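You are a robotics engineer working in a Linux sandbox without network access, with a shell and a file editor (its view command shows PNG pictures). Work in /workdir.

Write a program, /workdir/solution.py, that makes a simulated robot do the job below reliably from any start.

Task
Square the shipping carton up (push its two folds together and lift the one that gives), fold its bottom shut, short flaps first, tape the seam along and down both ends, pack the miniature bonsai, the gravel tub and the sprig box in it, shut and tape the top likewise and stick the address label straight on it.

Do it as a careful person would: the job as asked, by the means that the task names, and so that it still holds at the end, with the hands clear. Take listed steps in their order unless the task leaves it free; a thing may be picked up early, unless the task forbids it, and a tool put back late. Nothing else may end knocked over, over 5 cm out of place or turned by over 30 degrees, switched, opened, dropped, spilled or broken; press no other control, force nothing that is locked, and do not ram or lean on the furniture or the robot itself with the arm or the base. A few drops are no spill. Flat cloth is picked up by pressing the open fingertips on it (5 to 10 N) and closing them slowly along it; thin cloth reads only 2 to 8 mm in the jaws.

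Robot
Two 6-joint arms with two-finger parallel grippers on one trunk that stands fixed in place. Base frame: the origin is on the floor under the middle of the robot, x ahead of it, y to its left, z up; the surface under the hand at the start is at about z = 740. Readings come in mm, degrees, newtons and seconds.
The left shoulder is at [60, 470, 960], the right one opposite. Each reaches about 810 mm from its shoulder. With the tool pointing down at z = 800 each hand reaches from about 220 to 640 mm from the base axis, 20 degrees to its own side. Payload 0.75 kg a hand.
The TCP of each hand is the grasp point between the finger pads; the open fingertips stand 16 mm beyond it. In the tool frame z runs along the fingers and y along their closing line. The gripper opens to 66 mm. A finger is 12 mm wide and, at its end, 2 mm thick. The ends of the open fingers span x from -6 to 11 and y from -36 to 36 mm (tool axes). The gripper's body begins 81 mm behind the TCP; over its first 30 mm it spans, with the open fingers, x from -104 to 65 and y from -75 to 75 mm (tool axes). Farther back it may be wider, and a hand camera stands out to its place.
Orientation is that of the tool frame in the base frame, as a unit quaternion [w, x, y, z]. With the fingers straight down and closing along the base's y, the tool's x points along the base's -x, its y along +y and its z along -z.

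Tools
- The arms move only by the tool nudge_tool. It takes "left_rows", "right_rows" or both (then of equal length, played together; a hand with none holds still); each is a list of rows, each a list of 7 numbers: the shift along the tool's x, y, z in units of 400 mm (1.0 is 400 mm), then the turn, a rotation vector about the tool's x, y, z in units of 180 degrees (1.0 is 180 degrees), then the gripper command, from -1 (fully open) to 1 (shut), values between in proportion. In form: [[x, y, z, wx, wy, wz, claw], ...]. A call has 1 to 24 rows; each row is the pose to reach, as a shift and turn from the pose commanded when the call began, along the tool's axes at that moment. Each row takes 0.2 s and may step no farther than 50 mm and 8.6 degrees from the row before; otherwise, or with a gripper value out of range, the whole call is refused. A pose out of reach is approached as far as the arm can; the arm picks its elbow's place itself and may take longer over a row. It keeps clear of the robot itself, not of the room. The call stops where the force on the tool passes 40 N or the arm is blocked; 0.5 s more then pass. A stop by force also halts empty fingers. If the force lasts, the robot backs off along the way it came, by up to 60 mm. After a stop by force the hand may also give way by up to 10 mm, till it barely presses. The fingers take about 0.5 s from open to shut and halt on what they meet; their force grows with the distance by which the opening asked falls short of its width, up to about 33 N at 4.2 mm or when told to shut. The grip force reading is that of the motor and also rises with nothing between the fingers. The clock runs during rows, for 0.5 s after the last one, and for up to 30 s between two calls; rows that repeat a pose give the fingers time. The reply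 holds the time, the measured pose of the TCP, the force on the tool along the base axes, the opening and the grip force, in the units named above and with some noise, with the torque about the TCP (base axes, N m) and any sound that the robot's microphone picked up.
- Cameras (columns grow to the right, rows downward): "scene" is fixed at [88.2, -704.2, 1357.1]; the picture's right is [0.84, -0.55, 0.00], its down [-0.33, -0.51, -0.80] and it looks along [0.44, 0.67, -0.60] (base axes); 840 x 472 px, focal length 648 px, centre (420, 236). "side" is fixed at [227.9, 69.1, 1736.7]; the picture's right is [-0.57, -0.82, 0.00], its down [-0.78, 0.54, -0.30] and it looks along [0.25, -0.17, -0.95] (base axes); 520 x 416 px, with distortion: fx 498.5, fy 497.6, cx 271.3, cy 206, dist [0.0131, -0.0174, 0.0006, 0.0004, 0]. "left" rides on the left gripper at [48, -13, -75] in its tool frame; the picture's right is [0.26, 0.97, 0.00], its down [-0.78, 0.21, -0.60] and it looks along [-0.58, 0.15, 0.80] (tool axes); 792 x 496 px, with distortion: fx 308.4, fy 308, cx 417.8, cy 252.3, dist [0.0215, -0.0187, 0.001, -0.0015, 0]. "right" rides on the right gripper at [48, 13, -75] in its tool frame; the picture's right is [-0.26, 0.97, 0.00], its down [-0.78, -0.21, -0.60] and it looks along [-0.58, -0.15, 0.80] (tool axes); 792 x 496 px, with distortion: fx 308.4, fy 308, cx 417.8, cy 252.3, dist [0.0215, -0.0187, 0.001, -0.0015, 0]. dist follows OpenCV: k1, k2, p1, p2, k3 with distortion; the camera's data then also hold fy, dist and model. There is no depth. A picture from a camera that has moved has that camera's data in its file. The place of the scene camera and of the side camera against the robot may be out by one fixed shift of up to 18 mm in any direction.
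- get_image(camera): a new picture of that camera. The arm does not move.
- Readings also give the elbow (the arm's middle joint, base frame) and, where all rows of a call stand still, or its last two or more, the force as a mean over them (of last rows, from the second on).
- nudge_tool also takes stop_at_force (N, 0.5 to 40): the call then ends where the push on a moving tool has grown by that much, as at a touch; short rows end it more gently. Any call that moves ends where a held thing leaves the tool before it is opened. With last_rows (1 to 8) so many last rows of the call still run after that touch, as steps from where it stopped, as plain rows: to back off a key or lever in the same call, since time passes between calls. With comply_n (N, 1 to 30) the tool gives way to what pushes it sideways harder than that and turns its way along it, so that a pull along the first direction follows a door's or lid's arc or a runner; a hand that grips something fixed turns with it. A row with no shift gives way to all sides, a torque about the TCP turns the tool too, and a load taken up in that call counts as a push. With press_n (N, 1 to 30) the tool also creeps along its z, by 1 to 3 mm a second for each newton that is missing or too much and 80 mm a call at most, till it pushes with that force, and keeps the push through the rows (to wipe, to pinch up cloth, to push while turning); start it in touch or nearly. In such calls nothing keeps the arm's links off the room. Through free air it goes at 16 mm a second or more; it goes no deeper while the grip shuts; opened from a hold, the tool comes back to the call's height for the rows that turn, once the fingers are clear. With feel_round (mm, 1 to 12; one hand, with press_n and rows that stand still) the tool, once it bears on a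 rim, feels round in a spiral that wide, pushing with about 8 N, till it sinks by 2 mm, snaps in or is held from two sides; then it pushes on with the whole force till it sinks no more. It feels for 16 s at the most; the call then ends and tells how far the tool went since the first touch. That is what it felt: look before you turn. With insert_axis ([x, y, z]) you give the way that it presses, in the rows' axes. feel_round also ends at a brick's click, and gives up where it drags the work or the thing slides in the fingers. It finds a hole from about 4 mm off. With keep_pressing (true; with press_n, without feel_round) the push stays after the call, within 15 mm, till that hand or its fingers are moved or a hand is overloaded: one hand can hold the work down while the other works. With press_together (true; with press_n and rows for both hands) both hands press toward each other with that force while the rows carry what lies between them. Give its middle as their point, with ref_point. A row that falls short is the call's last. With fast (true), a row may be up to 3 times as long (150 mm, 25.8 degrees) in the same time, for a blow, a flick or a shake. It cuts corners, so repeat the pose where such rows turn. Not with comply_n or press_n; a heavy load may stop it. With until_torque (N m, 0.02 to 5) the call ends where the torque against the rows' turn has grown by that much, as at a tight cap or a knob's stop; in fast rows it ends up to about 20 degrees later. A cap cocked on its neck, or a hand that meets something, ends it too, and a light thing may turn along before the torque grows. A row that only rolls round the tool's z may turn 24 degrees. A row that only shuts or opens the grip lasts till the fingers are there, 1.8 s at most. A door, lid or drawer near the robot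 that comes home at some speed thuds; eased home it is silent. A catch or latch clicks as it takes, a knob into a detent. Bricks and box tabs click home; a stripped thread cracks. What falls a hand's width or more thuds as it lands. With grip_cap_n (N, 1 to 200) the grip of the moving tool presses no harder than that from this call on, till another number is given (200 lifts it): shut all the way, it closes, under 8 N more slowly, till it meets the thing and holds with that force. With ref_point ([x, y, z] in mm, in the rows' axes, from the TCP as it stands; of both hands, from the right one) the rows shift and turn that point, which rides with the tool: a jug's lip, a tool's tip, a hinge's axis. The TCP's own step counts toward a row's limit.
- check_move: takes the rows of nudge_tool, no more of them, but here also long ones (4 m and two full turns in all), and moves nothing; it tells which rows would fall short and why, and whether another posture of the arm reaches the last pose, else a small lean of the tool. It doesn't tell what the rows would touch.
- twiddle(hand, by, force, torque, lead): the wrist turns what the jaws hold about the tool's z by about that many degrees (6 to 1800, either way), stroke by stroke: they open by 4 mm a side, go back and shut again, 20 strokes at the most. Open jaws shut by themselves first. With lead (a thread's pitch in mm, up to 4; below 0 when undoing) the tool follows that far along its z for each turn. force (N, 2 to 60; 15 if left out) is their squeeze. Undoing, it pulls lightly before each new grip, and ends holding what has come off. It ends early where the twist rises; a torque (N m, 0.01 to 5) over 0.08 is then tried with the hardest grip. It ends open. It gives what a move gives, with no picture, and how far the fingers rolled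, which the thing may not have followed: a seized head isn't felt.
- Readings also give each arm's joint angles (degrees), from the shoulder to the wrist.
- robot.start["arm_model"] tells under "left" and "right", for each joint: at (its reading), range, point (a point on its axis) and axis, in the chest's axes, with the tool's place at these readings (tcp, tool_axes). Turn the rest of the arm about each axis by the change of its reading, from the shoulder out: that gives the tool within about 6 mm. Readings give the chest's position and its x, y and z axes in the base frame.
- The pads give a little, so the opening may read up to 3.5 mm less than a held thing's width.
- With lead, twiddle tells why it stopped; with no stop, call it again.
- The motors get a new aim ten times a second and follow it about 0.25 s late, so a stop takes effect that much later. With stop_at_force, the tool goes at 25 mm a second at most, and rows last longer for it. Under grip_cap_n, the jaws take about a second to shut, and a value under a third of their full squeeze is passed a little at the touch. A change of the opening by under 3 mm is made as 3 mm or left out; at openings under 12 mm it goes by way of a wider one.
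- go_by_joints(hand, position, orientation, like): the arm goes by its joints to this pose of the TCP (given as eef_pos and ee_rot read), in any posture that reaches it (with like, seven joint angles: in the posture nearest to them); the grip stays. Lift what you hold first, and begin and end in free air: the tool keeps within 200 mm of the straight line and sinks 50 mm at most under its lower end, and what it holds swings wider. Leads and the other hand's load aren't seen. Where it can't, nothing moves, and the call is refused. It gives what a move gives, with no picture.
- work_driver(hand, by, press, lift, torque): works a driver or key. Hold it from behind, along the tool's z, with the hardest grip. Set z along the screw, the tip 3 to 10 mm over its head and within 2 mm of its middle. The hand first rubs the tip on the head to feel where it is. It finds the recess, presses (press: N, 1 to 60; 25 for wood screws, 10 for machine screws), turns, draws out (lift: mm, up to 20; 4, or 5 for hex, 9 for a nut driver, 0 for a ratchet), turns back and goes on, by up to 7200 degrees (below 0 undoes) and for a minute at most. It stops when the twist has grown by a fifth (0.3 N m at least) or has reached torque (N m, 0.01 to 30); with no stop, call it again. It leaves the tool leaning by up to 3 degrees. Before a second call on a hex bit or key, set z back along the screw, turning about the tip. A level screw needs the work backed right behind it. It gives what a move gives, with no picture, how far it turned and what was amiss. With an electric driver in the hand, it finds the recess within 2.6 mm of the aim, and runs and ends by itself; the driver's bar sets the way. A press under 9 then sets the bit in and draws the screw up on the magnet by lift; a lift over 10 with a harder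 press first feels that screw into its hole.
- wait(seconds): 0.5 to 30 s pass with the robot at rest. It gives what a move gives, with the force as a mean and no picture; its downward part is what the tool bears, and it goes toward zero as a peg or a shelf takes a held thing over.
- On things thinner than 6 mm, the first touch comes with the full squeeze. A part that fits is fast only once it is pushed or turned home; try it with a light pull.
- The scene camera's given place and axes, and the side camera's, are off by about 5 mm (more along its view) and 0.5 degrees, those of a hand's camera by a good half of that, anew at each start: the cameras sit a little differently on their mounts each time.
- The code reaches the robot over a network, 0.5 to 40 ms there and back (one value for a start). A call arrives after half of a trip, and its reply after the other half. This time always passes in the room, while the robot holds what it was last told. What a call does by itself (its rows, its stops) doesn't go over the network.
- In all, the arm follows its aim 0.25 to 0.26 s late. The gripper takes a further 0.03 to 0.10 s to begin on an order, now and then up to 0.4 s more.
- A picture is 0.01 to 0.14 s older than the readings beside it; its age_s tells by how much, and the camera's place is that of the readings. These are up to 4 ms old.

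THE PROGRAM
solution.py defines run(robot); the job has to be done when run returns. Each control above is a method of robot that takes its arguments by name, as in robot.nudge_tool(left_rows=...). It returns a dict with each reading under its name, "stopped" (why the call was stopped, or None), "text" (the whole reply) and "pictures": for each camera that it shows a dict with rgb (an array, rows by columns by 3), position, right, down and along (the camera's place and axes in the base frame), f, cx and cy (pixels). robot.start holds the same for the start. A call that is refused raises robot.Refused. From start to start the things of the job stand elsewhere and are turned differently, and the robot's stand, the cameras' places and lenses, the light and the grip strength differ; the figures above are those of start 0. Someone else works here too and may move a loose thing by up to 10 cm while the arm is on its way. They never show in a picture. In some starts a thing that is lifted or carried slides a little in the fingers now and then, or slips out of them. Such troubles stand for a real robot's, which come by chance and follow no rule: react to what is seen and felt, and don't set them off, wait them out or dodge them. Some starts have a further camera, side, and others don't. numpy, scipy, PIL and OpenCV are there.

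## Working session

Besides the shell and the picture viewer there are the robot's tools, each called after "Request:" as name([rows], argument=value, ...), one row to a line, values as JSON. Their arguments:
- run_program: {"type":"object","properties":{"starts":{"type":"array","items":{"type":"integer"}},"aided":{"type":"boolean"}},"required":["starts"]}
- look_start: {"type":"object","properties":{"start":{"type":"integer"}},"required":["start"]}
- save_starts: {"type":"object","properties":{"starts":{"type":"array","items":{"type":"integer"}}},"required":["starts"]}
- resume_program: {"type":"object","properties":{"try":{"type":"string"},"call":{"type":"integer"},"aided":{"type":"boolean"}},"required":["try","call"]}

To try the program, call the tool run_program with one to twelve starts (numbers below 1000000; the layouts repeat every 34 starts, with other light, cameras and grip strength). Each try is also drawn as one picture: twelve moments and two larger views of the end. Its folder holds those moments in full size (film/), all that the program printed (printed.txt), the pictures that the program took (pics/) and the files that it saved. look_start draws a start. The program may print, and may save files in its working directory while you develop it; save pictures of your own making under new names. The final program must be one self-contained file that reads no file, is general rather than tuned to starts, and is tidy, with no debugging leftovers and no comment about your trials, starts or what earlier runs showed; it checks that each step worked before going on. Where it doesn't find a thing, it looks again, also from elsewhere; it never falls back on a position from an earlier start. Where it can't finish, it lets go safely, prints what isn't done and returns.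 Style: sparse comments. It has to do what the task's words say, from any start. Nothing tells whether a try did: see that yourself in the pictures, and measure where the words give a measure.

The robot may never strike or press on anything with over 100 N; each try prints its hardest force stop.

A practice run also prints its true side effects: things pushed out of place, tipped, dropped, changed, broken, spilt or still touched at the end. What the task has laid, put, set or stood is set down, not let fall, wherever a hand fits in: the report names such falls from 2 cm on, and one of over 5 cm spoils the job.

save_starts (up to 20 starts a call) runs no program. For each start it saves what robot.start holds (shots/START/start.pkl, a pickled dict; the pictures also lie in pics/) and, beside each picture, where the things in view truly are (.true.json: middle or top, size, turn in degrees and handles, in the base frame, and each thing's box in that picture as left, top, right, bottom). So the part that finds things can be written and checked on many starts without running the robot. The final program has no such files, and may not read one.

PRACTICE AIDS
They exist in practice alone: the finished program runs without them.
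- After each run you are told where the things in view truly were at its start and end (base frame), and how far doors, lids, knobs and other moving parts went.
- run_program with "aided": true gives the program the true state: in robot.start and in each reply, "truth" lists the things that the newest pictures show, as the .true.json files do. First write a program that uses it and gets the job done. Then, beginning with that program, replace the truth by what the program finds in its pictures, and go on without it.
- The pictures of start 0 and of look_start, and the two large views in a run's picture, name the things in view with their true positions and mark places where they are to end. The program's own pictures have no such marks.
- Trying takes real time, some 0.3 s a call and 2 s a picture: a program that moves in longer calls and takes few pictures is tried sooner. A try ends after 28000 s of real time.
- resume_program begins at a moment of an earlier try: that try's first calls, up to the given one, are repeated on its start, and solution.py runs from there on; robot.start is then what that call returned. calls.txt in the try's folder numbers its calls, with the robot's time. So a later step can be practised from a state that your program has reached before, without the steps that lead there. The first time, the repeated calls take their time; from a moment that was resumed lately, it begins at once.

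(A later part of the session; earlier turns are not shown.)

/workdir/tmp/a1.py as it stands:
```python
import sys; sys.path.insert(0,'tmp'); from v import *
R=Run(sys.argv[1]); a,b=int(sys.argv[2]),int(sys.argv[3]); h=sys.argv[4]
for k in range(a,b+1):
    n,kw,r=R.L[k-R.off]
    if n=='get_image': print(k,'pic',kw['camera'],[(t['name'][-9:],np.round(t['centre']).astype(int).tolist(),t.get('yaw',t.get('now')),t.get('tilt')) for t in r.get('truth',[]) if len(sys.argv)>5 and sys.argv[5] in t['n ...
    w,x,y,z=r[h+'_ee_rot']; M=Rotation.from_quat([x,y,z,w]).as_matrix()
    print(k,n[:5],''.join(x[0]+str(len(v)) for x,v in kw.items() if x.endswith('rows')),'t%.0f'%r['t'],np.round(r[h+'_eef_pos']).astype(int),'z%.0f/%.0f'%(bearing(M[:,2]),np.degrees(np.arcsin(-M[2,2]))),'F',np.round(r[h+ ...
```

```bash
cd /workdir && cat src/i_tape.py src/y_run.py
```

```text
#: Taping
ROLLER=np.array([144,-50,0.])
GUN_GRIP=np.array([-42,-17,2,46,0,0.])
GUN_BALLS=np.array([(-130,-17,0,20),(-90,-17,0,20),(41,10,0,62),(100,-20,0,35),(140,-40,0,32)],float)
GUN_FLEX=4.9
ON_TOP=Carton.TOP+12
ON_END=125.5
def tool_on_gun(grip):
    """The tool's pose in the gun's axes, from the grip's position, pitch, roll and yaw."""
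    return grip[:3],rz(grip[5])@rx(grip[4])@orient(0,grip[3],180)
def gun_at(pose,grip): (p,R),(q,Q)=pose,tool_on_gun(grip); return p-R@Q.T@q,R@Q.T
def gun_pose(carton,grip,u,z,swing,v=0.):
    """The tool's pose with the roller at a point and the gun swung about the roller's axis."""
    ahead,side=carton.d*cos(swing)-UP*sin(swing),carton.d*sin(swing)+UP*cos(swing); G=np.stack([ahead,side,cross(ahead,side)],1); p,R=tool_on_gun(grip)
    return carton.at(u,v,z)+G@(p-ROLLER),G@R
def stroke_path(carton,grip): return [gun_pose(carton,grip,*key) for key in((150,92,118),(142,12,141),(103,ON_TOP,124),(-10,ON_TOP,90),(-104,ON_TOP,54),(-134,ON_TOP+5,33),(-126,10,32))]
def stroke_move(pitch): return Move('right',lambda carton,_:stroke_path(carton,np.r_[GUN_GRIP[:3],pitch,0,0]),skip=('tape gun',))
STROKE_MOVES=[stroke_move(33),stroke_move(48)]
def gun_grasp(place,style,up=0.):
    p,R=tool_on_gun(np.array([-42,-17,2,*style,0]))
    return spot(place,29+up)+rz(place[2])@p,rz(place[2])@R
def gun_move(place):
    styles=sorted(product(range(45,86,5),(0,-6,6,-12,12,-18,18)),key=lambda style:2*abs(style[0]-51)+abs(style[1]))
    return Move('right',lambda _,style:[gun_grasp(place,style,up) for up in(80,0,150)],styles,50,GUNS,3)
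def gun_style(rig,place): return gun_move(place).best(rig,rig.carton,2)[1]
def close_on_handle(rig,pose,force=200):
    rig.move('right',*above(pose,35)); rig.settle('right'); rig.move('right',*pose,step=12); rig.settle('right'); rig.grip(['right'],0,5+4*(force<30),force); DBG('opening',rig['right'].opening)
    if not 10<rig['right'].opening<30: rig.grip(['right'],50); raise Trouble('the tape gun was missed')
def hold_gun(rig,grip):
    p,R=tool_on_gun(grip); rig.gun=grip; rig['right'].hold('tape gun',np.c_[(GUN_BALLS[:,:3]-p)@R,GUN_BALLS[:,3]])
def see_grip(rig):
    """Sees how the gun sits in the fingers, which give under its weight and under a push."""
    pose=rig['right'].pose; parts=[(kind,prism-UP*29) for kind,prism in THINGS['tape gun'].parts]; view,=rig.look('right'); view.balls=view.balls[:0]
    grip,share,_=fit([view],lambda grip:placed(parts,*gun_at(pose,grip)),rig.gun*[1,1,1,1,0,1],(3,2,2,8,.3,4),(60,40,20,10,5,4),4.)
    if share<.35: raise Trouble('the tape gun does not sit in the hand')
    hold_gun(rig,grip)
def take_gun(rig):
    place,style=close_in(rig,'right','tape gun',lambda place:gun_style(rig,place),lambda place,style:gun_move(place).path(None,style),50); DBG('gun',place,style,TRUE('tape gun'))
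    close_on_handle(rig,gun_grasp(place,style)); hold_gun(rig,np.r_[GUN_GRIP[:3],style[0]-6,0,0]); del rig.things['tape gun']
    if rig.gun_home is None or not rig.gun_out and norm((place-rig.gun_home)[:2])>35: rig.gun_home=place
    rig.gun_out=True; rig['right'].exert(UP*3); rig.move('right',*gun_grasp(place,style,90),step=12); see_grip(rig); DBG('grip',rig.gun); rig.move('right',*gun_grasp(place,style,150),step=15)
def put_gun(rig):
    """Lays the tape gun down where it was taken from, unless it lies there."""
    right=rig['right']; place=rig.gun_home
    if not rig.gun_out: return
    if not right.held: take_gun(rig)
    style=gun_style(rig,place); rig.travel('right',gun_grasp(place,style,150),None,[gun_grasp(place,style)]); right.exert(UP*3); rig.move('right',*gun_grasp(place,style,30),step=15); rig.settle('right')
    right.exert(); rig.move('right',*gun_grasp(place,style,-2),step=8); right.hold(None); rig.grip(['right'],46); note(rig,'tape gun',place); rig.move('right',*gun_grasp(place,style,80))
    if not locate(rig,rig.look('right','scene'),'tape gun',place): find(rig,'tape gun',('right',))
    off=rig.places['tape gun']-place; DBG('gun back',off,TRUE('tape gun'))
    if norm(off[:2])>28 or abs(off[2])>15: raise Trouble('the tape gun is not back in its place')
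    rig.gun_out=False
def handle_pose(name,place,x,style): return spot(place,28)+rz(place[2])@[x,17 if name=='overturned gun' else -17,0],orient(place[2],*style)
def slide_move(name,place,way):
    def path(_,style):
        poses=[handle_pose(name,place+way*t,-68,style) for t in np.linspace(0,1,int(max(norm(way[:2])/15,abs(way[2])/6))+2)]
        return [above(poses[0],80),*poses,above(poses[-1],80)]
    return Move('right',path,list(product((90,75,105,62,118),(180,0))),50,GUNS,99)
def roll_move(place):
    """Raises the handle's end until the gun hangs in line with the fingers, rolls it half round and lowers it."""
    def path(_,style):
        pitch,roll,way=style; p,R=handle_pose('overturned gun',place,-128,(pitch,roll))
        arc=[p+272*(level(place[2])*(1-cos(angle))+UP*sin(angle)) for angle in np.linspace(0,pitch,16)]
        return [(p+UP*80,R),*((point,R) for point in arc),*((arc[-1]+UP*12,R@rz(way*turn)) for turn in range(0,181,12)),*((point,R@rz(180)) for point in(*arc[::-1],p+UP*80))]
    return Move('right',path,list(product((62,70,55),(180,0),(1,-1))),50,GUNS,99)
def righting(rig,name,place):
    """The next thing to do with a fallen gun: roll it over, or slide it as far as possible toward its place. Returns the path, the grip force and the goal."""
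    if name=='overturned gun':
        rating,style=roll_move(place).best(rig,rig.carton,2)
        if rating>0: return roll_move(place).path(None,style),14,place
    way=np.array([min(rig.gun_home[0],510),*rig.gun_home[1:]])-place; way[2]=wrap(way[2]); outline=corners(THINGS[name].parts)[::3]
    def room(way): return min(block_gap(thing,outline@rz((place+way)[2]).T+spot(place+way)).min() for other,thing in rig.things.items() if other not in GUNS)
    for share,turn in product((1,.6,.3),(way[2],way[2]-360*np.sign(way[2]),way[2]/2,0)):
        part=np.r_[way[:2],turn]*share; move=slide_move(name,place,part)
        if min(room(part*t) for t in np.linspace(0,1,12))<min(5,room(0*part)-3): continue
        rating,style=move.best(rig,rig.carton,2)
        if rating>-1: return move.path(None,style),200,place+part
    raise Trouble('the fallen tape gun is out of reach')
def right_gun(rig):
    """Gets a gun that has fallen to where it can be taken, and the right way up."""
    for _ in range(6):
        name=next(name for name in GUNS if name in rig.things); rating,style=gun_move(rig.places[name]).best(rig,rig.carton,2)
        if name=='tape gun' and rating>0 and style[0]<=55: return
        place,_=close_in(rig,'right',name,lambda place:righting(rig,name,place),lambda place,planned:planned[0],50); path,force,goal=righting(rig,name,place); DBG('right gun',name,place,goal)
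        close_on_handle(rig,path[1],force); del rig.things[name]; rig.places['tape gun']=goal
        rig.play({'right':path[2:-1]}); rig.grip(['right'],50); rig.move('right',*path[-1]); find(rig,'tape gun',('right',))
    raise Trouble('the tape gun does not lie where it can be taken')
class Stroke:
    """Leads the gun's roller through keys: u, z, the gun's swing, and the push along u and z."""
    def __init__(self,rig,key): self.rig,self.key=rig,key; self.trim=self.torque=self.seen_under=np.zeros(3); rig.heard=''
    @property
    def rips(self): return self.rig.heard.count('rip')
    @property
    def flex(self): return spin((self.torque-self.seen_under)*GUN_FLEX)
    @property
    def roller(self):
        carton=self.rig.carton; p,R=self.rig['right'].pose; centre,axes=gun_at((p,self.flex.T@R),self.rig.gun)
        return (centre+axes@ROLLER-carton.mid)@rz(carton.head)
    def look(self):
        see_grip(self.rig); self.seen_under=self.torque; DBG(self.key,'rol',self.roller,'grip',self.rig.gun,'trim',self.trim,'rips',self.rips,'snap'*('snap' in self.rig.heard))
    def through(self,*keys,step=7.):
        rig=self.rig; carton,right=rig.carton,rig['right']; keys=np.array([self.key,*keys],float); self.key=keys[-1]; steps=np.abs(np.diff(keys,axis=0))
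        rows=np.r_[0,np.cumsum(np.max([norm(steps[:,:2],axis=1)/step,steps[:,2]/4,norm(steps[:,3:],axis=1)/4.1],0)+1e-6)]; marks=np.linspace(0,rows[-1],int(rows[-1])+2)[1:]
        for u,z,swing,along,upward in zip(*(np.interp(marks,rows,column) for column in keys.T)):
            p,R=gun_pose(carton,rig.gun,u,z,swing); force=carton.d*along+UP*upward; self.torque=cross(carton.at(u,0,z)-p,force)/1000; free=[along==0,True,upward==0]
            right.exert(force+UP*3,self.torque); rig.play({'right':[(p+rz(carton.head)@(self.trim*free),self.flex@R)]})
            self.trim=np.clip(self.trim+.4*([u,0,z]-self.roller),-8,8)*free
            if norm(right.miss)>26: raise Trouble('the tape gun is stuck')
    def land(self,way,target,outward,normal):
        """The strip must go on right behind an edge, so the roller is set down there with care. Tells whether it did."""
        before=self.rips; swing=way[-1][2]; outward,normal=np.array(outward),np.array(normal)
        for inward in(0,6):
            point=target-outward*inward; self.through(*way,(*(point+normal*9),swing,0,0)); self.look(); self.through((*(point+normal*3),swing,0,0))
            for out,push in((0,2),(0,4),(0,6),(0,8),(3,8),(6,8),(9,8)):
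                self.through((*(point+outward*out),swing,*-normal*push)); self.look()
                if (self.roller[::2]-point)@normal<-9: break
                if self.rips>before: return True
        return False
def tape_first_end(stroke):
    stroke.look(); stroke.through((ON_END,12,141,0,0),(ON_END,12,141,-8,0)); stroke.look(); stroke.through((ON_END,44,131,-8,0),step=5); stroke.look()
    stroke.through((128,54,129,0,0)); return stroke.rips>=2
def tape_seam(rig,stroke):
    """Half way along, the left hand makes room and only steadies the carton."""
    before=stroke.rips; carton,left=rig.carton,rig['left']
    if not stroke.land([(133,ON_TOP+10,124,0,0)],(99,ON_TOP),(1,0),(0,1)): return False
    stroke.through((88,ON_TOP,121,0,-8),step=4); stroke.look(); stroke.through((-10,ON_TOP,91,0,-8),step=5)
    if stroke.rips<before+5: return False
    left.exert(); rig.shift('left',UP*14,step=8); rig.move('left',*press_pose(carton,*ASIDE,15),step=20); rig.move('left',*press_pose(carton,*ASIDE,2)); rig.settle('left')
    left.exert(-UP*10); rig.move('left',*press_pose(carton,*ASIDE))
    for u,swing in((-70,67),(-91,58),(-100,55)): stroke.look(); stroke.through((u,ON_TOP,swing,0,-8),step=5)
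    stroke.through((-103,ON_TOP+3,38,0,0)); return stroke.rips>=before+11
def tape_last_end(rig,stroke):
    """Tipping the gun at the bottom brings its blade to the tape."""
    before=stroke.rips; left=rig['left']; left.exert(-UP*np.clip(28-left.force[2],10,17)-rig.carton.d*3); rig.play({'left':[left.aim]})
    if not stroke.land([(-134,ON_TOP+5,33,0,0)],(-ON_END,44),(0,1),(-1,0)): return False
    stroke.through((-ON_END,32,32,8,0),step=4); stroke.look(); stroke.through((-ON_END,12,32,8,0),step=5); stroke.look(); laid=stroke.rips>=before+2 and 'snap' not in rig.heard
    stroke.through((-ON_END,12,56,7,0)); stroke.look(); stroke.through((-142,20,55,0,0),step=30); return laid
def lay_tape(rig):
    """One strip: up the right end, along the seam and down the left end."""
    carton,left,right=rig.carton,rig['left'],rig['right']; stroke=Stroke(rig,(142,12,141,0,0))
    rig.travel('right',gun_pose(carton,rig.gun,150,92,118),None,stroke_path(carton,rig.gun)); right.exert(UP*3); stroke.look()
    rig.move('right',*gun_pose(carton,rig.gun,142,12,141),step=20); rig.settle('right',most=3)
    try:
        if not(tape_first_end(stroke) and tape_seam(rig,stroke) and tape_last_end(rig,stroke)): raise Trouble('the tape did not take')
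    finally:
        u,_,swing=stroke.key[:3]
        if right.held:
            right.exert(UP*3)
            for key in((u+8*np.sign(u),ON_TOP+50,max(swing,60)),(150,ON_TOP+110,110)): rig.play({'right':right.toward(*gun_pose(carton,rig.gun,*key))})
        rig.withdraw(left=UP*70-left.aim[1][:,2]*30); left.hold(None)
    if track(rig,('left',),('front','back')).front<80: raise Trouble('the tape does not hold the flaps')

#: The job
def taping_place(rig):
    carrying=[cage_move(hand,start=rig.carton) for hand in HANDS] if rig.carton.front>70 else[carry_move(rig.carton)]
    later=LABEL_MOVES if rig.carton.closed_below else[cage_move(hand,goal=UPRIGHT) for hand in HANDS]
    return station(rig,[*carrying,HOLD_MOVE,*STROKE_MOVES,*later],rig.carton.but(x=380,y=-175,head=-50,shear=90),range(345,466,15),range(-210,-104,15),range(-65,-34,5))
def fold_flaps(rig):
    """Folds the short flaps in, then the long ones, and brings the carton to where it is taped."""
    if rig.carton.back<BENT:
        if not rig.carton.closed_below and abs(rig.carton.shear-90)>8: square(rig)
        within_reach(rig,FLAP_MOVES,packing_place if rig.carton.closed_below else shear_bench); fold_short_flaps(rig); crease(rig,'back')
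        rig['right'].hold(None); rig.withdraw(right=UP*60+rig.carton.d*25); rest(rig,'right'); expect(rig,rig.carton.but(right=85)); track(rig)
    if rig.carton.front<BENT: crease(rig,'front',taping_place(rig))
def tape(rig):
    fold_flaps(rig); within_reach(rig,(HOLD_MOVE,*STROKE_MOVES),taping_place); hold_shut(rig)
    if min(move.best(rig,rig.carton)[0] for move in STROKE_MOVES)<-7: raise Trouble('the carton has slid out of reach')
    take_gun(rig); lay_tape(rig)
def finish(rig):
    for hand in HANDS: rest(rig,hand)
def let_go(rig):
    """Frees the hands from the carton, draws them clear and puts back what they hold."""
    top=max(origin[2]+(centres+halves)[:,2].max() for name,(origin,_,centres,halves) in rig.things.items() if name!='leaflet')
    for hand,arm in rig.arms.items():
        arm.exert(); arm.goal=None
        if arm.held=='carton': arm.hold(None)
    for hand in HANDS:
        with suppress(Trouble): rig[hand].held or rig.grip([hand],max(rig[hand].gap,46))
    for shift in(lambda arm:UP*12-arm.pose[1][:,2]*45*(not arm.held),lambda arm:UP*np.clip(top+70-arm.pose[0][2],0,250)):
        for hand,arm in rig.arms.items():
            with suppress(Trouble): rig.withdraw(**{hand:shift(arm)})
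    for hand,arm in rig.arms.items():
        with suppress(Trouble):
            if arm.held in ITEMS: put_back(rig,hand)
            if arm.held=='tape gun': put_gun(rig)
            rest(rig,hand)
def recover(rig):
    """After a failed step: clears the hands, then looks at the carton and for whatever has slipped out."""
    let_go(rig)
    if rig.carton is None: return
    review(rig)
    for name in FIRST_SEEN:
        if name in rig.things or name in rig.packed or name in(arm.held for arm in rig.arms.values()) or name in GUNS and GUNS[1] in rig.things: continue
        if name in ITEMS and rig.carton.closed_below and is_packed(rig,name): rig.packed.append(name)
        else: find(rig,name)
    if rig.gun_out and not rig['right'].held: right_gun(rig); rest(rig,'right')
STEPS=(('find the things',survey),('make room for the carton',make_room),('open the carton',open_tube),('stand it up',stand_up),('square it',square),
 ('fold the bottom flaps',fold_flaps),('tape the bottom',tape),('put the tape gun back',put_gun),('turn the carton over',turn_over),('spread the top flaps',splay),('pack the items',pack_all),
 ('fold the top flaps',fold_flaps),('tape the top',tape),('put the tape gun back again',put_gun),('stick the label on',stick_label),('move the hands clear',finish))
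ATTEMPTS=5
def run(robot):
    rig=Rig(robot)
    for number,(name,step) in enumerate(STEPS):
        if DBG_SKIP(rig,number): continue
        for attempt in range(ATTEMPTS):
            try:
                if attempt: recover(rig)
                step(rig); break
            except Exception as trouble: print(f'Trouble in the step "{name}": {trouble}'); DBG_TRACE()
        else:
            with suppress(Exception): let_go(rig)
            print('Not done:',', '.join(name for name,_ in STEPS[number:-1])); return
    print('The carton is packed, taped and labelled.')
```

```bash
cd /workdir && ./out 097_start14 '.' 220 | sed -n '1,200p' | awk '$1>=385 || /Trouble/' | head -50
```

```text
== 0 find the things #0
== 1 make room for the carton #57
== 2 open the carton #122
== 3 stand it up #219
== 4 square it #237
== 5 fold the bottom flaps #259
== 6 tape the bottom #357
387 track 3 <384,-170,-49.1 s88.0 90,90,90,90> 95 0.6 |T 376,-172 y-49 t90 kb90 kt3 fb90 lb90 lw87 rb90
390 gun 490,-571,25 50,0 |T 483,-571,769 y25 t0
398 opening 22
400 grip -41,-17.1,2.5,50,0.1,-0.2
Trouble in the step "tape the bottom": stopped in row 13 (right hand): the held thing left the tool; the commanded pose is now the measured one
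tape:1383 lay_tape:1213 travel:292 play:203 check:212
425 review <381,-171,-48.5 s86.9 90,90,54,53> 94 |T 375,-172 y-49 t90 kb53 kt2 fb53 ft1 lb89 lw87 rb89
Trouble in the step "tape the bottom": the fallen tape gun is out of reach
recover:1411 right_gun:1156 close_in:751 <lambda>:1156 righting:1150
449 review <381,-170,-48.6 s87.1 90,90,54,54> 91 |T 375,-172 y-49 t90 kb53 kt2 fb53 ft1 lb89 lw87 rb89
Trouble in the step "tape the bottom": the fallen tape gun is out of reach
recover:1411 right_gun:1156 close_in:751 <lambda>:1156 righting:1150
470 review <381,-170,-48.6 s87.1 90,90,54,54> 95 |T 375,-172 y-49 t90 kb53 kt2 fb53 ft1 lb89 lw87 rb89
Trouble in the step "tape the bottom": the fallen tape gun is out of reach
recover:1411 right_gun:1156 close_in:751 <lambda>:1156 righting:1150
491 review <381,-170,-48.6 s87.0 90,90,54,54> 91 |T 375,-172 y-49 t90 kb53 kt2 fb53 ft1 lb89 lw87 rb89
Trouble in the step "tape the bottom": the fallen tape gun is out of reach
recover:1411 right_gun:1156 close_in:751 <lambda>:1156 righting:1150
Not done: tape the bottom, put the tape gun back, turn the carton over, spread the top flaps, pack the items, fold the top flaps, tape the top, put the tape gun back again, stick the label on
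end 499 699.8
```

View /workdir/runs/097_start14/film.png

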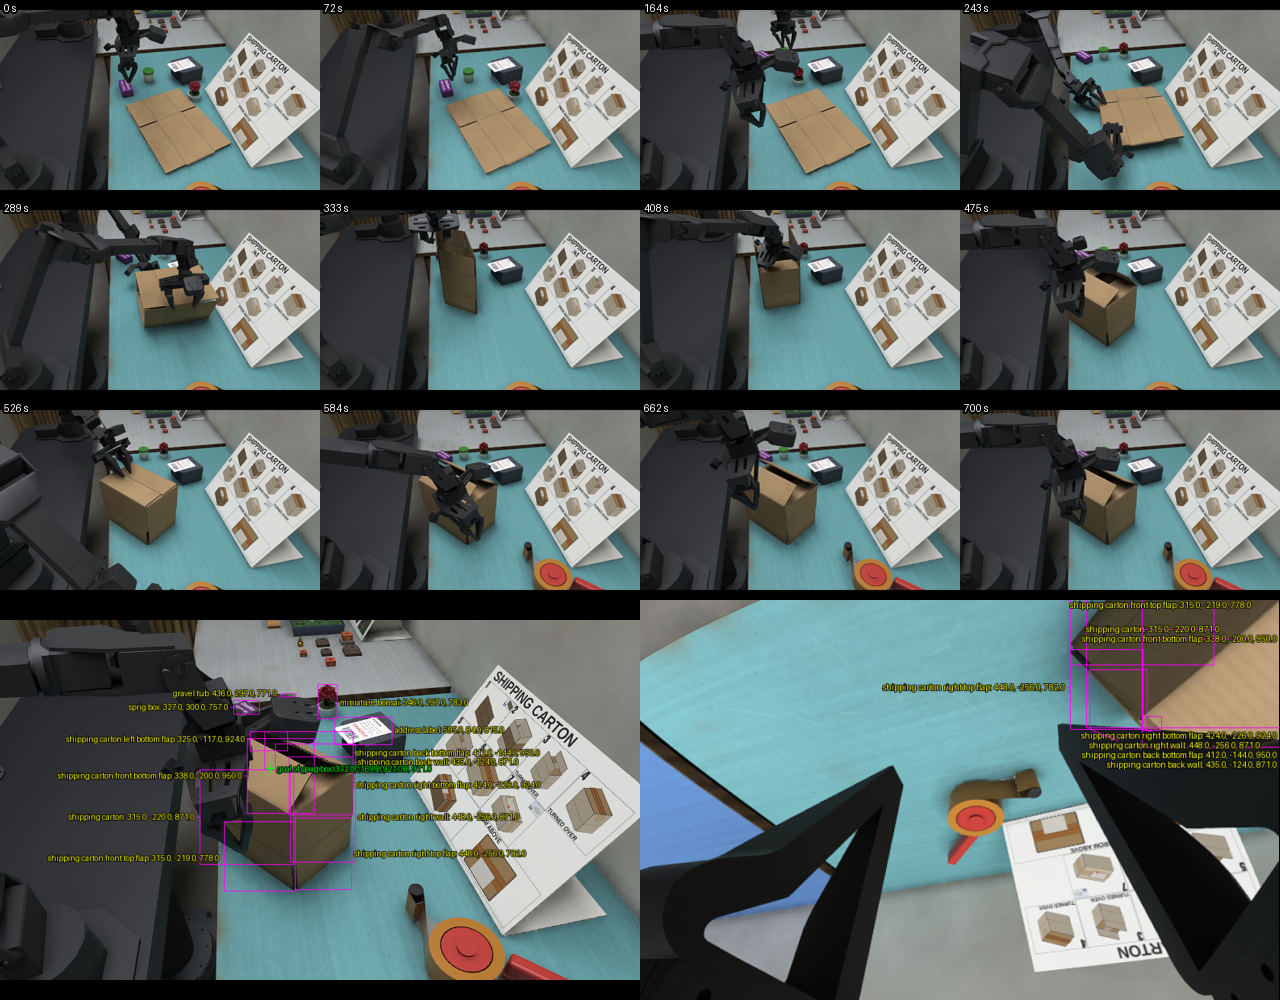

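```bash
cd /workdir && cat dev/hook.py | head -80; sed -n 1,60p src/d_find.py | cut -c1-260; python3 tmp/a1.py 097_start14 398 412 right 'tape gun' | cut -c1-200
```

```text
# ---- dev hooks ----
import sys,pickle,io,base64,traceback
class Log:
    def __init__(s,robot): s.r=robot; s.start=dict(robot.start,pictures={h:dict(position=[0,0,0],right=[1,0,0],down=[0,1,0],along=[0,0,1]) for h in HANDS}) if STATE else robot.start; s.Refused=robot.Refused; s.log=[('start',{},robot.start)]; s.truth={}; s.take(robot.start)
    def take(s,r):
        if 'truth' in r: s.now={t['name'].replace('shipping carton ','').replace('shipping ',''):t for t in r['truth']}; s.truth.update(s.now)
    def __getattr__(s,n):
        def f(**kw):
            r=getattr(s.r,n)(**kw); s.take(r); s.log.append((n,kw,dict(r,pictures={c:dict(p,rgb=cv2.imencode('.jpg',p['rgb'],[1,96])[1]) for c,p in r.get('pictures',{}).items()}))); return r
        return f
    now={}
class Pk(pickle.Pickler):
    def persistent_id(s,o):
        if isinstance(o,type) and o.__module__==Rig.__module__: return o.__name__
        if isinstance(o,Log): return 'ROBOT'
class Un(pickle.Unpickler):
    def persistent_load(s,n): return globals()[n]
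SNAP={}; ROBOT=None; RIG=None
def ncall(): return OFFSET+len(ROBOT.log)-1
def fmt(x):
    if isinstance(x,Carton): return '<%.0f,%.0f,%.1f s%.1f%s %s>'%(x.x,x.y,x.head,x.shear,'L'*x.lying+'B'*x.closed_below,fmt(np.array([x.left,x.right,x.front,x.back])))
    if isinstance(x,dict): return ' '.join(f'{k}={fmt(v)}' for k,v in x.items())
    if isinstance(x,(np.ndarray,list,tuple)): return ','.join(fmt(v) for v in x)
    if isinstance(x,(float,np.floating)): return ('%.1f'%x).replace('-0.0','0').replace('.0','') if abs(x)<20 else '%.0f'%x
    return str(x)
def DBG(*a): print(ncall(),*map(fmt,a))
def DBG_TRACE(): print(*[l.strip().split(', ')[-1][3:]+':'+l.split('line ')[1].split(',')[0] for l in traceback.format_exc().split('\n') if l.strip().startswith('File')][1:])
def TRUE(name='carton'):
    T=ROBOT.now
    if name!='carton':
        t=next((t for n,t in T.items() if name in n and 'feeder' not in n),None); return '|T '+(fmt(t['centre'])+' y%.0f t%s'%(t['yaw'],t.get('tilt')) if t else '-')
    c=T.get('carton'); k=T.get('back wall'); o='|T '
    if c: o+=fmt((np.array(c['centre'][:2])+k['centre'][:2])/2 if k and c['centre'][2]>760 else c['centre'][:2])+' y%.0f t%s '%(c['yaw'],c['tilt'])
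    return o+' '.join(''.join(w[0] if w!='back' else 'k' for w in n.split()[:2])+'%.0f'%T[n]['now'] for n in sorted(T) if 'now' in T[n] and abs(T[n]['now'])>=1 and n not in('back wall','right wall') and('wall' in n or 'flap' in n) and not(n.split()[1]=='bottom' and 'left top flap' in T and RIG.carton and RIG.carton.closed_below))
def MISS(*hands): return ' '.join(h[0]+':'+fmt(RIG[h].miss) for h in hands or HANDS)
def DBG_SKIP(rig,number):
    global RIG; RIG=rig
    if number<FIRST: return True
    if number==FIRST and STATE:
        vars(rig).update(vars(Un(io.BytesIO(base64.b64decode(STATE))).load()))
    f=io.BytesIO(); Pk(f).dump(rig); SNAP[number]=(ncall(),f.getvalue())
    if number>LAST: raise SystemExit
    print(f'== {number} {STEPS[number][0]} #{ncall()}')
real_run=run
def run(robot):
    global ROBOT
    old=sys.stdout; sys.stdout=open('out.txt','w'); ROBOT=Log(robot)
    try:
        real_run(ROBOT); f=io.BytesIO(); Pk(f).dump(RIG); SNAP.setdefault(len(STEPS),(ncall(),f.getvalue()))
    except SystemExit: pass
    except Exception: print(traceback.format_exc(limit=-3))
    finally:
        n,kw,r=ROBOT.log[0]; ROBOT.log[0]=(n,kw,dict(r,pictures={c:dict(p,rgb=cv2.imencode('.jpg',p['rgb'],[1,96])[1]) for c,p in r.get('pictures',{}).items()}))
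        pickle.dump(ROBOT.log,open('log.pkl','wb')); pickle.dump(SNAP,open('state.pkl','wb')); print('end',ncall(),ROBOT.log[-1][2].get('t')); sys.stdout.close(); sys.stdout=old
def DBG_LOOK(*a,cam='scene',of=None,inside=None): ROBOT.get_image(camera=cam); DBG(*a,MISS(),INSIDE(inside) if inside else TRUE(of or 'carton'))
def INSIDE(name):
    T=ROBOT.truth; t=next((t for n,t in T.items() if name in n and 'feeder' not in n),None); c,k=T['carton'],T['back wall']; mid=(np.array(c['centre'])+k['centre'])/2; d=RIG.carton.head+wrap(c['yaw']-RIG.carton.head,180)
    return '|uvz '+fmt((np.array(t['centre'])-mid)@rz(d))+' y%.0f t%s'%(wrap(t['yaw']-d,90),t.get('tilt'))+('' if any(name in n for n in ROBOT.now) else ' OLD')

#: Finding things
def calibrate(rig,views,carton,reaches=(70,40,20,10,5,4)):
    """Learns the joints' offsets and the cameras' errors from many views of the flat carton."""
    share={'scene':slice(3,9),'left':slice(9,27),'right':slice(27,45)}; guess=np.r_[carton.x,carton.y,carton.head,np.zeros(42)]
    spread=[40,40,10,12,12,12,.5,.5,.5,*[.7,.25,.25,3,2,3,2.5,2.5,2,.25,.25,.25,3,3,1.5,.2,.2,.01]*2]
    x=np.r_[guess[:3],rig.scene_error,rig['left'].error,rig['right'].error]
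    def state(x):
        for view in views: view.place(x[share[view.name]])
        return carton.but(x=x[0],y=x[1],head=x[2])
    for reach in reaches:
        parts=state(x).parts(); seen=[edges(view,parts,reach,9.) for view in views]
        def errors(x):
            points=corners(state(x).parts())
            return np.concatenate([((view.pixels(weights@points)-uv)*normal).sum(1) for view,(weights,uv,normal,_) in zip(views,seen)])
        x,left,doubt=solve(errors,x,guess,spread,max(1.2,reach/3))
    rig.scene_error=x[share['scene']]
    for hand,arm in rig.arms.items(): arm.error=x[share[hand]]; arm.goal=None
    return state(x),(np.abs(left)<1.5).sum()/sum(s[3] for s in seen)
def disc(x,y,z,r): return np.array([p for p in patch(x-r,x+r,y-r,y+r,z,7) if np.hypot(p[0]-x,p[1]-y)<=r])

class Thing:
    """How a thing looks: its parts, coloured marks to search for, the headings to try and its bounds."""
    def __init__(self,parts,marks,heads,*bounds): self.parts,self.marks,self.heads,self.bounds=parts,marks,heads,bounds

THINGS={
 'leaflet':Thing([('white',slab(np.array([-211,-96,0.]),*np.array([[422,0,0],[0,145.5,265],[0,2,0]])))],
    [('white',np.array([(x,145*t-96,265*t) for x in range(-200,201,20) for t in(.02,.3,.6,.95)])),('table',patch(-200,200,-112,-112,0,20))],range(-130,-49,5),((-212,-97,0),(212,97,90)),((-212,-49,0),(212,97,180)),((-212,0,0),(212,97,267))),
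 'tape gun':Thing([('red',bar(-152.5,-23.6,-16.8,29,10.7,15,5)),('card',drum(37.2,10.1,4.5,53.5,54.1,n=36)),('red',drum(37.2,10.1,53.5,55.2,36,n=36))],
    [('red',patch(-148,-28,-24,-10,42,7)),('red',disc(36,10,54,28))],range(-180,180,6),((-154,-30,0),(0,-5,45)),((-20,-25,0),(93,42,56)),((2,-50,0),(70,65,56)),((70,-63,0),(156,0,58))),
 'overturned gun':Thing(placed([('red',bar(-152.5,-23.6,16.8,26,10.7,15,5)),('card',drum(37.2,-10.1,2,51,54.1,n=36)),('solid',np.array([[(x,y,z) for x,y in((-40,-18),(72,-19),(147,52),(147,57),(-40,42))] for z in(53,55)],float))],0,ry(-2.7)),
    [('red',patch(-148,-45,10,24,39,6)),('card',np.c_[37+45*cos(np.arange(205,340,5)),-10+45*sin(np.arange(205,340,5)),np.full(27,50)]),('solid',patch(-30,90,10,38,54,14))],range(-180,180,6),((-154,5,0),(0,30,45)),((-40,-65,0),(156,63,58))),
 'label':Thing([('white',brick((-38.3,-58,75.4),(38.3,58,75.9))),('',brick((-60,-33,0),(60,85,74)))],
    [('white',patch(-35,35,-54,54,75)),('solid',patch(-50,50,-25,75,36,20)),('dark',np.vstack([patch(x,x,-20,75,72,5) for x in(-50,50)]))],range(-140,-39,5),((-60,-33,0),(60,85,77)),((-39,-58,68),(39,0,77))),
 'sprig box':Thing([('purple',brick((-45,-25,0),(45,25,35)))],[('purple',patch(-42,42,-22,22,34,7)),('purple',patch(-42,42,-22,22,12,14))],range(-90,90,10),((-45,-25,0),(45,25,35))),
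 'gravel tub':Thing([('green',drum(0,0,52,62,26))],[('green',disc(0,0,60,22)),('solid',disc(0,0,12,15))],[0],((-26,-26,0),(26,26,62))),
 'bonsai':Thing([('white',drum(0,0,26.3,28.3,27)),('red',drum(0,0,49,65.4,15.4,25.7)),('red',drum(0,0,65.4,81.8,25.7,15.4))],
    [('red',np.vstack([disc(0,0,z,15) for z in(54,72)])),('solid',disc(0,0,12,20))],[0],((-28,-28,0),(28,28,87)))}
ITEMS=('sprig box','gravel tub','bonsai')
GUNS=('tape gun','overturned gun')
FIRST_SEEN=('leaflet','tape gun','label',*ITEMS)
def spot(place,z=0.): return np.array([place[0],place[1],TABLE+z])
def note(rig,name,place):
    thing=THINGS[name]; head=place[2]*(len(thing.heads)>1); rig.places[name]=np.array([*place[:2],head]); rig.things[name]=block(spot(place),head,*thing.bounds)
def sighting(rig,views,name,near):
    """The share of a thing's outline that is confirmed at its likeliest place, and that place; no share if it is not found."""
    thing=THINGS[name]; low,high=((220,-760),(940,rig.ground[:,1].max()+55)) if near is None else(near[:2]-130,near[:2]+130)
    def fitted(guess,spread): return fit(views,lambda x:placed(thing.parts,spot(x),rz(x[2])),guess,spread,(12,6,4),5.)
    taken=[rig.things[other] for other in('leaflet','label',*GUNS*(name not in GUNS)) if other!=name and other in rig.things]
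    guess,votes=search(views,thing.marks,low,high,thing.heads,8 if name=='leaflet' else 5,taken); place,share,doubt=fitted(guess,(10,10,8))
    found=votes>(0 if name=='sprig box' else.25) and share>.45 and doubt[:2].max()<2.5
    if near is not None:
        again,confirmed,doubt=fitted(near,(3,3,3))
        if confirmed>(share-.05 if found else.6) and doubt[:2].min()<1.5: place,share,found=again,confirmed,True
        place[2]=near[2]+wrap(place[2]-near[2],180 if name=='sprig box' else 360)
    if not found and name!='overturned gun': DBG('not found',name,guess,votes*100,place,share*100,doubt,TRUE(name.replace('overturned ','')))
    return share*found,place
def locate(rig,views,name,near=None):
    """Looks for a thing all over the table, or at and round a known place. Tells whether it was found. A gun that fell may lie either way up."""
    views=[view.past(rig.carton) for view in views]; names=GUNS if name in GUNS and not any(gun in rig.things for gun in GUNS) and rig.gun_out else[name]
398 nudge r5 t533 [ 460 -597  774] z28/49 F [0 0 1] o22  
399 nudge r8 t535 [ 457 -595  858] z29/50 F [-1 -1 -8] o22  
400 pic right [(' tape gun', [481, -570, 855], 26.0, 0)]
401 nudge r4 t537 [ 455 -598  918] z29/51 F [ 0  0 -7] o22  
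402 nudge r13 t541 [ 536 -492 1020] z47/41 F [ 0 -1  1] o0 stopped in row 13 (right hand): the held thing left the tool thud
403 nudge l4 t542 [ 536 -492 1020] z47/41 F [0 0 0] o0  
404 nudge r4 t544 [ 536 -492 1021] z47/41 F [ 0  1 -1] o66  
405 nudge l3 t545 [ 537 -492 1022] z47/41 F [ 0  1 -1] o66  
406 nudge r3 t546 [ 513 -514 1068] z46/41 F [ 0  0 -3] o66  
407 nudge l1 t546 [ 512 -514 1068] z46/41 F [ 1  0 -2] o66  
408 nudge r1 t547 [ 512 -515 1068] z46/41 F [1 1 1] o66  
409 go_by  t548 [ 512 -516 1068] z46/41 F [1 0 1] o66  
410 nudge l15 t551 [ 512 -516 1068] z46/41 F [0 0 1] o66  
411 go_by  t552 [ 511 -515 1067] z46/41 F [-1  0 -1] o66  
412 nudge r11 t555 [ 325 -422 1032] z-5/82 F [3 0 1] o66  
```

```bash
cd /workdir && cat src/e_plan.py; sed -n 60,140p src/d_find.py
```

```text
#: Choosing where and how to work
ENOUGH=10.
class Move:
    """A hand's part in a step: its path for a state of the carton, the styles to choose from, its finger gap, the things it may touch and how many of its first poses must stay off the carton."""
    def __init__(self,hand,path,styles=((),),gap=0,skip=(),outside=0): self.hand,self.path,self.styles,self.gap,self.skip,self.outside=hand,path,styles,gap,skip,outside
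    def rate(self,rig,carton,style):
        path=self.path(carton,style); balls=hand_balls(self.hand,self.gap); room=rig.rate(self.hand,path,self.gap,('carton','table',*self.skip))
        if room<-20 or not self.outside: return room
        return min(room,(block_gap(carton.block(),np.array([p+balls[:,:3]@R.T for p,R in path[:self.outside]]))-balls[:,3]).min())
    def best(self,rig,carton,enough=ENOUGH):
        """The rating of the first style whose path is comfortable, or else of the best one, and that style."""
        best=(-np.inf,None)
        for style in self.styles:
            best=max(best,(min(self.rate(rig,carton,style),enough),style),key=lambda option:option[0])
            if best[0]>=enough: break
        return best
def can_make(rig,moves): return all(move.best(rig,rig.carton)[0]>-3 for move in moves)
def room_for(rig,carton):
    points=np.vstack([carton.marks()[0][1]@rz(carton.head).T+spot((carton.x,carton.y)),corners(carton.parts())])
    return min(block_gap(thing,points).min()-10 for name,thing in rig.things.items() if name!='carton')
def footing(rig,carton):
    """Room between the carton and other things, or between its base and the table's edge."""
    if carton.lying: base,overhang=corners(carton.parts()),85
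    else: base,overhang=np.array([middle+along*length*t for middle,_,along,length,_ in map(carton.wall,FLAPS) for t in(-.14,.14)]),12*carton.closed_below
    return min(room_for(rig,carton),(base[:,0]-np.polyval(rig.edge,base[:,1])).min()+overhang)
class Sweep:
    """The room that the carton itself needs while it changes its shape."""
    def __init__(self,*changes): self.changes=changes
    def best(self,rig,carton): return min(room_for(rig,carton.but(**change)) for change in self.changes),None
def station(rig,moves,like,xs,ys,heads,attainable=lambda carton:True):
    """The place for the carton, near the given one, from which the hands make their moves most comfortably."""
    def cost(carton): return np.hypot(carton.x-like.x,carton.y-like.y)/40+abs(carton.head-like.head)/8+5*(carton is not like)
    best=(-30,None); moves=list(moves)
    for carton in sorted([like,*(like.but(x=x,y=y,head=head) for x,y,head in product(xs,ys,heads))],key=cost):
        if ENOUGH-cost(carton)<=best[0]: break
        score=min(ENOUGH,footing(rig,carton))-cost(carton)
        for k,move in enumerate(moves):
            if score<=best[0]: break
            score=min(score,move.best(rig,carton)[0]-cost(carton))
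            if score<=best[0]: moves.insert(0,moves.pop(k))
        if score>best[0] and (carton is like or attainable(carton)): best=(score,carton)
    if best[1] is None: raise Trouble('there is no room for the carton')
    DBG('station',best[1],footing(rig,best[1]),[move.best(rig,best[1])[0] for move in moves])
    return best[1]
def apart(a,b): return np.hypot(a.x-b.x,a.y-b.y)+3*abs(a.head-b.head)
def go(rig,hand,path,gap):
    """Travels to the start of a path, after sending the other hand away if that is in the way."""
    Q=postures(hand,path)[1]
    if Q is not None and not rig[OTHER[hand]].held and rig.clearance(hand,Q[:1],gap,tuple(rig.things))<20: rest(rig,OTHER[hand])
    rig.travel(hand,path[0],gap,path[1:])
def approach(rig,*moves):
    """Brings the hands to the start of their moves and looks again. Returns the carton and each move's style."""
    for attempt in range(5):
        before=rig.carton; styles=[move.best(rig,before)[1] for move in moves]
        for move,style in zip(moves,styles): go(rig,move.hand,move.path(before,style),move.gap)
        rig.settle(*(move.hand for move in moves),tolerance=2.5,tries=1)
        try: track(rig,(),place=3,shear=2)
        except Trouble:
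            if attempt<2: track(rig); continue
        if apart(before,rig.carton)<30: return rig.carton,*styles
    raise Trouble('the carton does not stay in one place')
def close_in(rig,hand,name,plan,path_of,gap):
    """Brings a hand before a thing and looks again until it is seen to stay there. Returns its place and what plan made of it."""
    confirmed=False
    for _ in range(5):
        place=rig.places[name]; planned=plan(place); go(rig,hand,path_of(place,planned),gap); rig.settle(hand,tolerance=2,tries=1)
        seen=locate(rig,rig.look(hand,'scene'),name,place)
        if norm(rig.places[name]-place)<15 and(seen or confirmed): return rig.places[name],planned
        confirmed=not seen and norm(find(rig,name,(hand,))-place)<8
    raise Trouble(f'the {name} does not stay in one place')
def above(pose,height): return pose[0]+UP*height,*pose[1:]
    views=[view.past(rig.carton) for view in views]; names=GUNS if name in GUNS and not any(gun in rig.things for gun in GUNS) and rig.gun_out else[name]
    (share,place),name=max(((sighting(rig,views,name,near),name) for name in names),key=lambda option:option[0][0])
    if share: note(rig,name,place)
    return share>0
def vantages(rig,hand,target,distances,downs=(85,68,50)):
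    """Postures, clear of everything, from which a hand's camera sees the target above its fingertips."""
    sight=frame(np.array([-.32,-.1*SIDE[hand],.95]),np.array([0,1.,0])); Q=[]
    for distance,down,head,roll in product(distances,downs,range(0,360,30),range(0,360,30)):
        R=orient(head,down,roll); q=ik(hand,target-R[:,2]*distance-R@sight.T@rig[hand].lens[0],R@sight.T)
        if q is not None and (q>Q_LOW+12).all() and (q<Q_HIGH-12).all() and q[4]>22 and q[2]>36: Q.append(q)
    return np.array(Q)[rig.clearance(hand,np.array(Q),66)>40] if Q else np.zeros((0,6))
def effort(Q,q): return norm((Q-q)*[2,2,1.5,1,1,.6],axis=-1)
def look_from(rig,hand,q): rig.travel(hand,fk(hand,q),66); return rig.look(hand)
def look_at(rig,hand,target,others=(),distances=(260,340),downs=(85,68,50)):
    """A hand camera's view of the target, from another side than the other views."""
    Q=vantages(rig,hand,target,distances,downs)
    if not len(Q): return []
    p,R=chains(hand,Q)[2:]; rays=unit(p+R@rig[hand].lens[0]-target); apart=np.min([np.full(len(Q),.7),*(norm(rays-unit(view.p-target),axis=1) for view in others)],0)
    return look_from(rig,hand,Q[(300*apart-effort(Q,rig[hand].q)+60*rays[:,2]).argmax()])
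def rest(rig,hand): rig.travel(hand,(np.array([330,-420.*SIDE[hand],1030]),orient(0,80)))
def find(rig,name,hands=HANDS):
    """Looks for a thing where it was, then from other sides and over the rest of the table."""
    near=rig.places.get(name); views=[]
    for k,target in enumerate([near]*2*(near is not None)+[(330,220),(530,200),(400,400),(420,-50),(620,-150),(480,-480),(650,-560)][::-1 if name in GUNS else 1]):
        hand='left' if target[1]>-60 and 'left' in hands else hands[-1]; views=views[-3:]+look_at(rig,hand,spot(target,30),views[-1:])
        if locate(rig,views+rig.look('scene'),name,near if k<2 else None): return rig.places[name]
    raise Trouble(f'the {name} was not found')
def expect(rig,carton): rig.carton=carton; rig.things['carton']=carton.block()
def track(rig,hands=HANDS,loose=(),place=25,shear=3):
    """Fits the carton to new pictures. If doubt is left, the given hands look from elsewhere."""
    guess=rig.carton; views=rig.look('scene',*HANDS); hands=[hand for hand in hands if not rig[hand].held]
    for attempt in range(5):
        state,share,doubt=guess.matched(views,loose,place,shear)
        if share<.7: state,share,doubt=max((state,share,doubt),guess.sought(views,130).matched(views,loose,25,shear),key=lambda result:result[1])
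        DBG('track',len(views),state,share*100,doubt,TRUE())
        state=state.settled()
        surprise=hands and attempt<2 and any(abs(getattr(state,name)-getattr(guess,name))>9 for name in loose)
        if share>.6 and not surprise and doubt<(3.5 if not hands else 1.2 if attempt<3 else 2): expect(rig,state); return state
        if not hands: break
        if share>.6: rig.things['carton']=state.block()
        views=views+look_at(rig,hands[attempt%len(hands)],rig.things['carton'][0],views,(280,360))
    raise Trouble('the carton does not look as it should')
def review(rig):
    """Finds out afresh in what state the carton is, trying each that a failed step may have left."""
    last=rig.carton; views=rig.look('scene'); bodies=[last]
    for hand in HANDS*2: views+=look_at(rig,hand,rig.things['carton'][0],views,(330,420)); rest(rig,hand)
    if last.closed_below: pass
    elif last.front>70: bodies.append(Carton(last.x,last.y,last.head-25,closed_below=True))
    elif last.left<10: bodies+=[Carton(last.x,last.y,last.head,*state) for state in((3,True),(22,True),(45,True),(45,False),(75,False),(110,False))]
    states=[guess.matched(views,shear=8)[0] for guess in(last,*(body.sought(views,200) for body in bodies))]
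    state=max(states,key=lambda state:state.support(views)+15*(state is states[0])); state,share,_=state.matched(views,FLAPS[::-1]*(not state.lying)); DBG('review',state,share*100,TRUE())
    if share<.6: raise Trouble('the carton is not in a state that is known')
    expect(rig,state.settled())
def front_edge(views):
    """The table's near edge as the coefficients of x over y."""
    X,Y=np.meshgrid(np.arange(170,420,4.),np.arange(-400,451,20.)); points=np.dstack([X,Y,X*0+TABLE]); votes=0
    for view in views:
        colours=view.sample(view.colours,view.pixels(points)); votes=votes+view.shows(points)*(2*colour_is('table',colours)+colour_is('card',colours)-1)
    rise=cv2.filter2D(np.clip(votes,-1,1),-1,np.r_[-np.ones(8),0,np.ones(8)][None]); rows=rise.max(1)>10; x,y=X[0,rise.argmax(1)][rows],Y[rows,0]
    if len(x)<5: raise Trouble("the table's edge was not seen")
    lines=[(slope,np.median(x-slope*y)) for slope in np.arange(-.3,.3,.01)]
    return np.array(min(lines,key=lambda line:np.median(np.abs(np.polyval(line,y)-x))))
def safe_ground(views):
    """Points on the left half of the table that lie well within its edges."""
    X,Y=np.meshgrid(np.arange(180,640,10.),np.arange(-100,600,10.)); points=np.dstack([X,Y,X*0+TABLE])
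    votes,known=np.sum([view.votes('table',points) for view in views],0); seen=cv2.morphologyEx(np.uint8(votes>.2-.4*known),cv2.MORPH_OPEN,np.ones((3,3)))
    border=max(cv2.findContours(seen,cv2.RETR_EXTERNAL,cv2.CHAIN_APPROX_SIMPLE)[0],key=cv2.contourArea)
    return points[(cv2.erode(cv2.fillConvexPoly(seen*0,cv2.convexHull(border),1),np.ones((9,9)))>0)&(X>255)&(X<560)&(Y<480)]
def survey(rig):
    """Calibrates the arms on the flat carton and finds everything else."""
    views=rig.look('scene',*HANDS); flat=Carton(0,0,0,2,True)
    rig.things={'unseen':block(UP*TABLE,0,((590,-530,0),(850,170,270)),((250,-600,0),(750,600,90)))}
    for hand in HANDS: rest(rig,hand)
    views+=rig.look('scene'); scene=views[-1]
    for hand in HANDS[::-1]:
        views+=look_at(rig,hand,spot((430,-30-100*SIDE[hand])),distances=(400,460))
        (flat.x,flat.y,flat.head),votes=search(views,flat.marks(),(280,-340),(640,120),range(-130,-29,5),8); rest(rig,hand)
        if votes>.5: break
    if votes<.3: raise Trouble('the flat carton was not found')
    views=[scene]
    for hand in HANDS:
```

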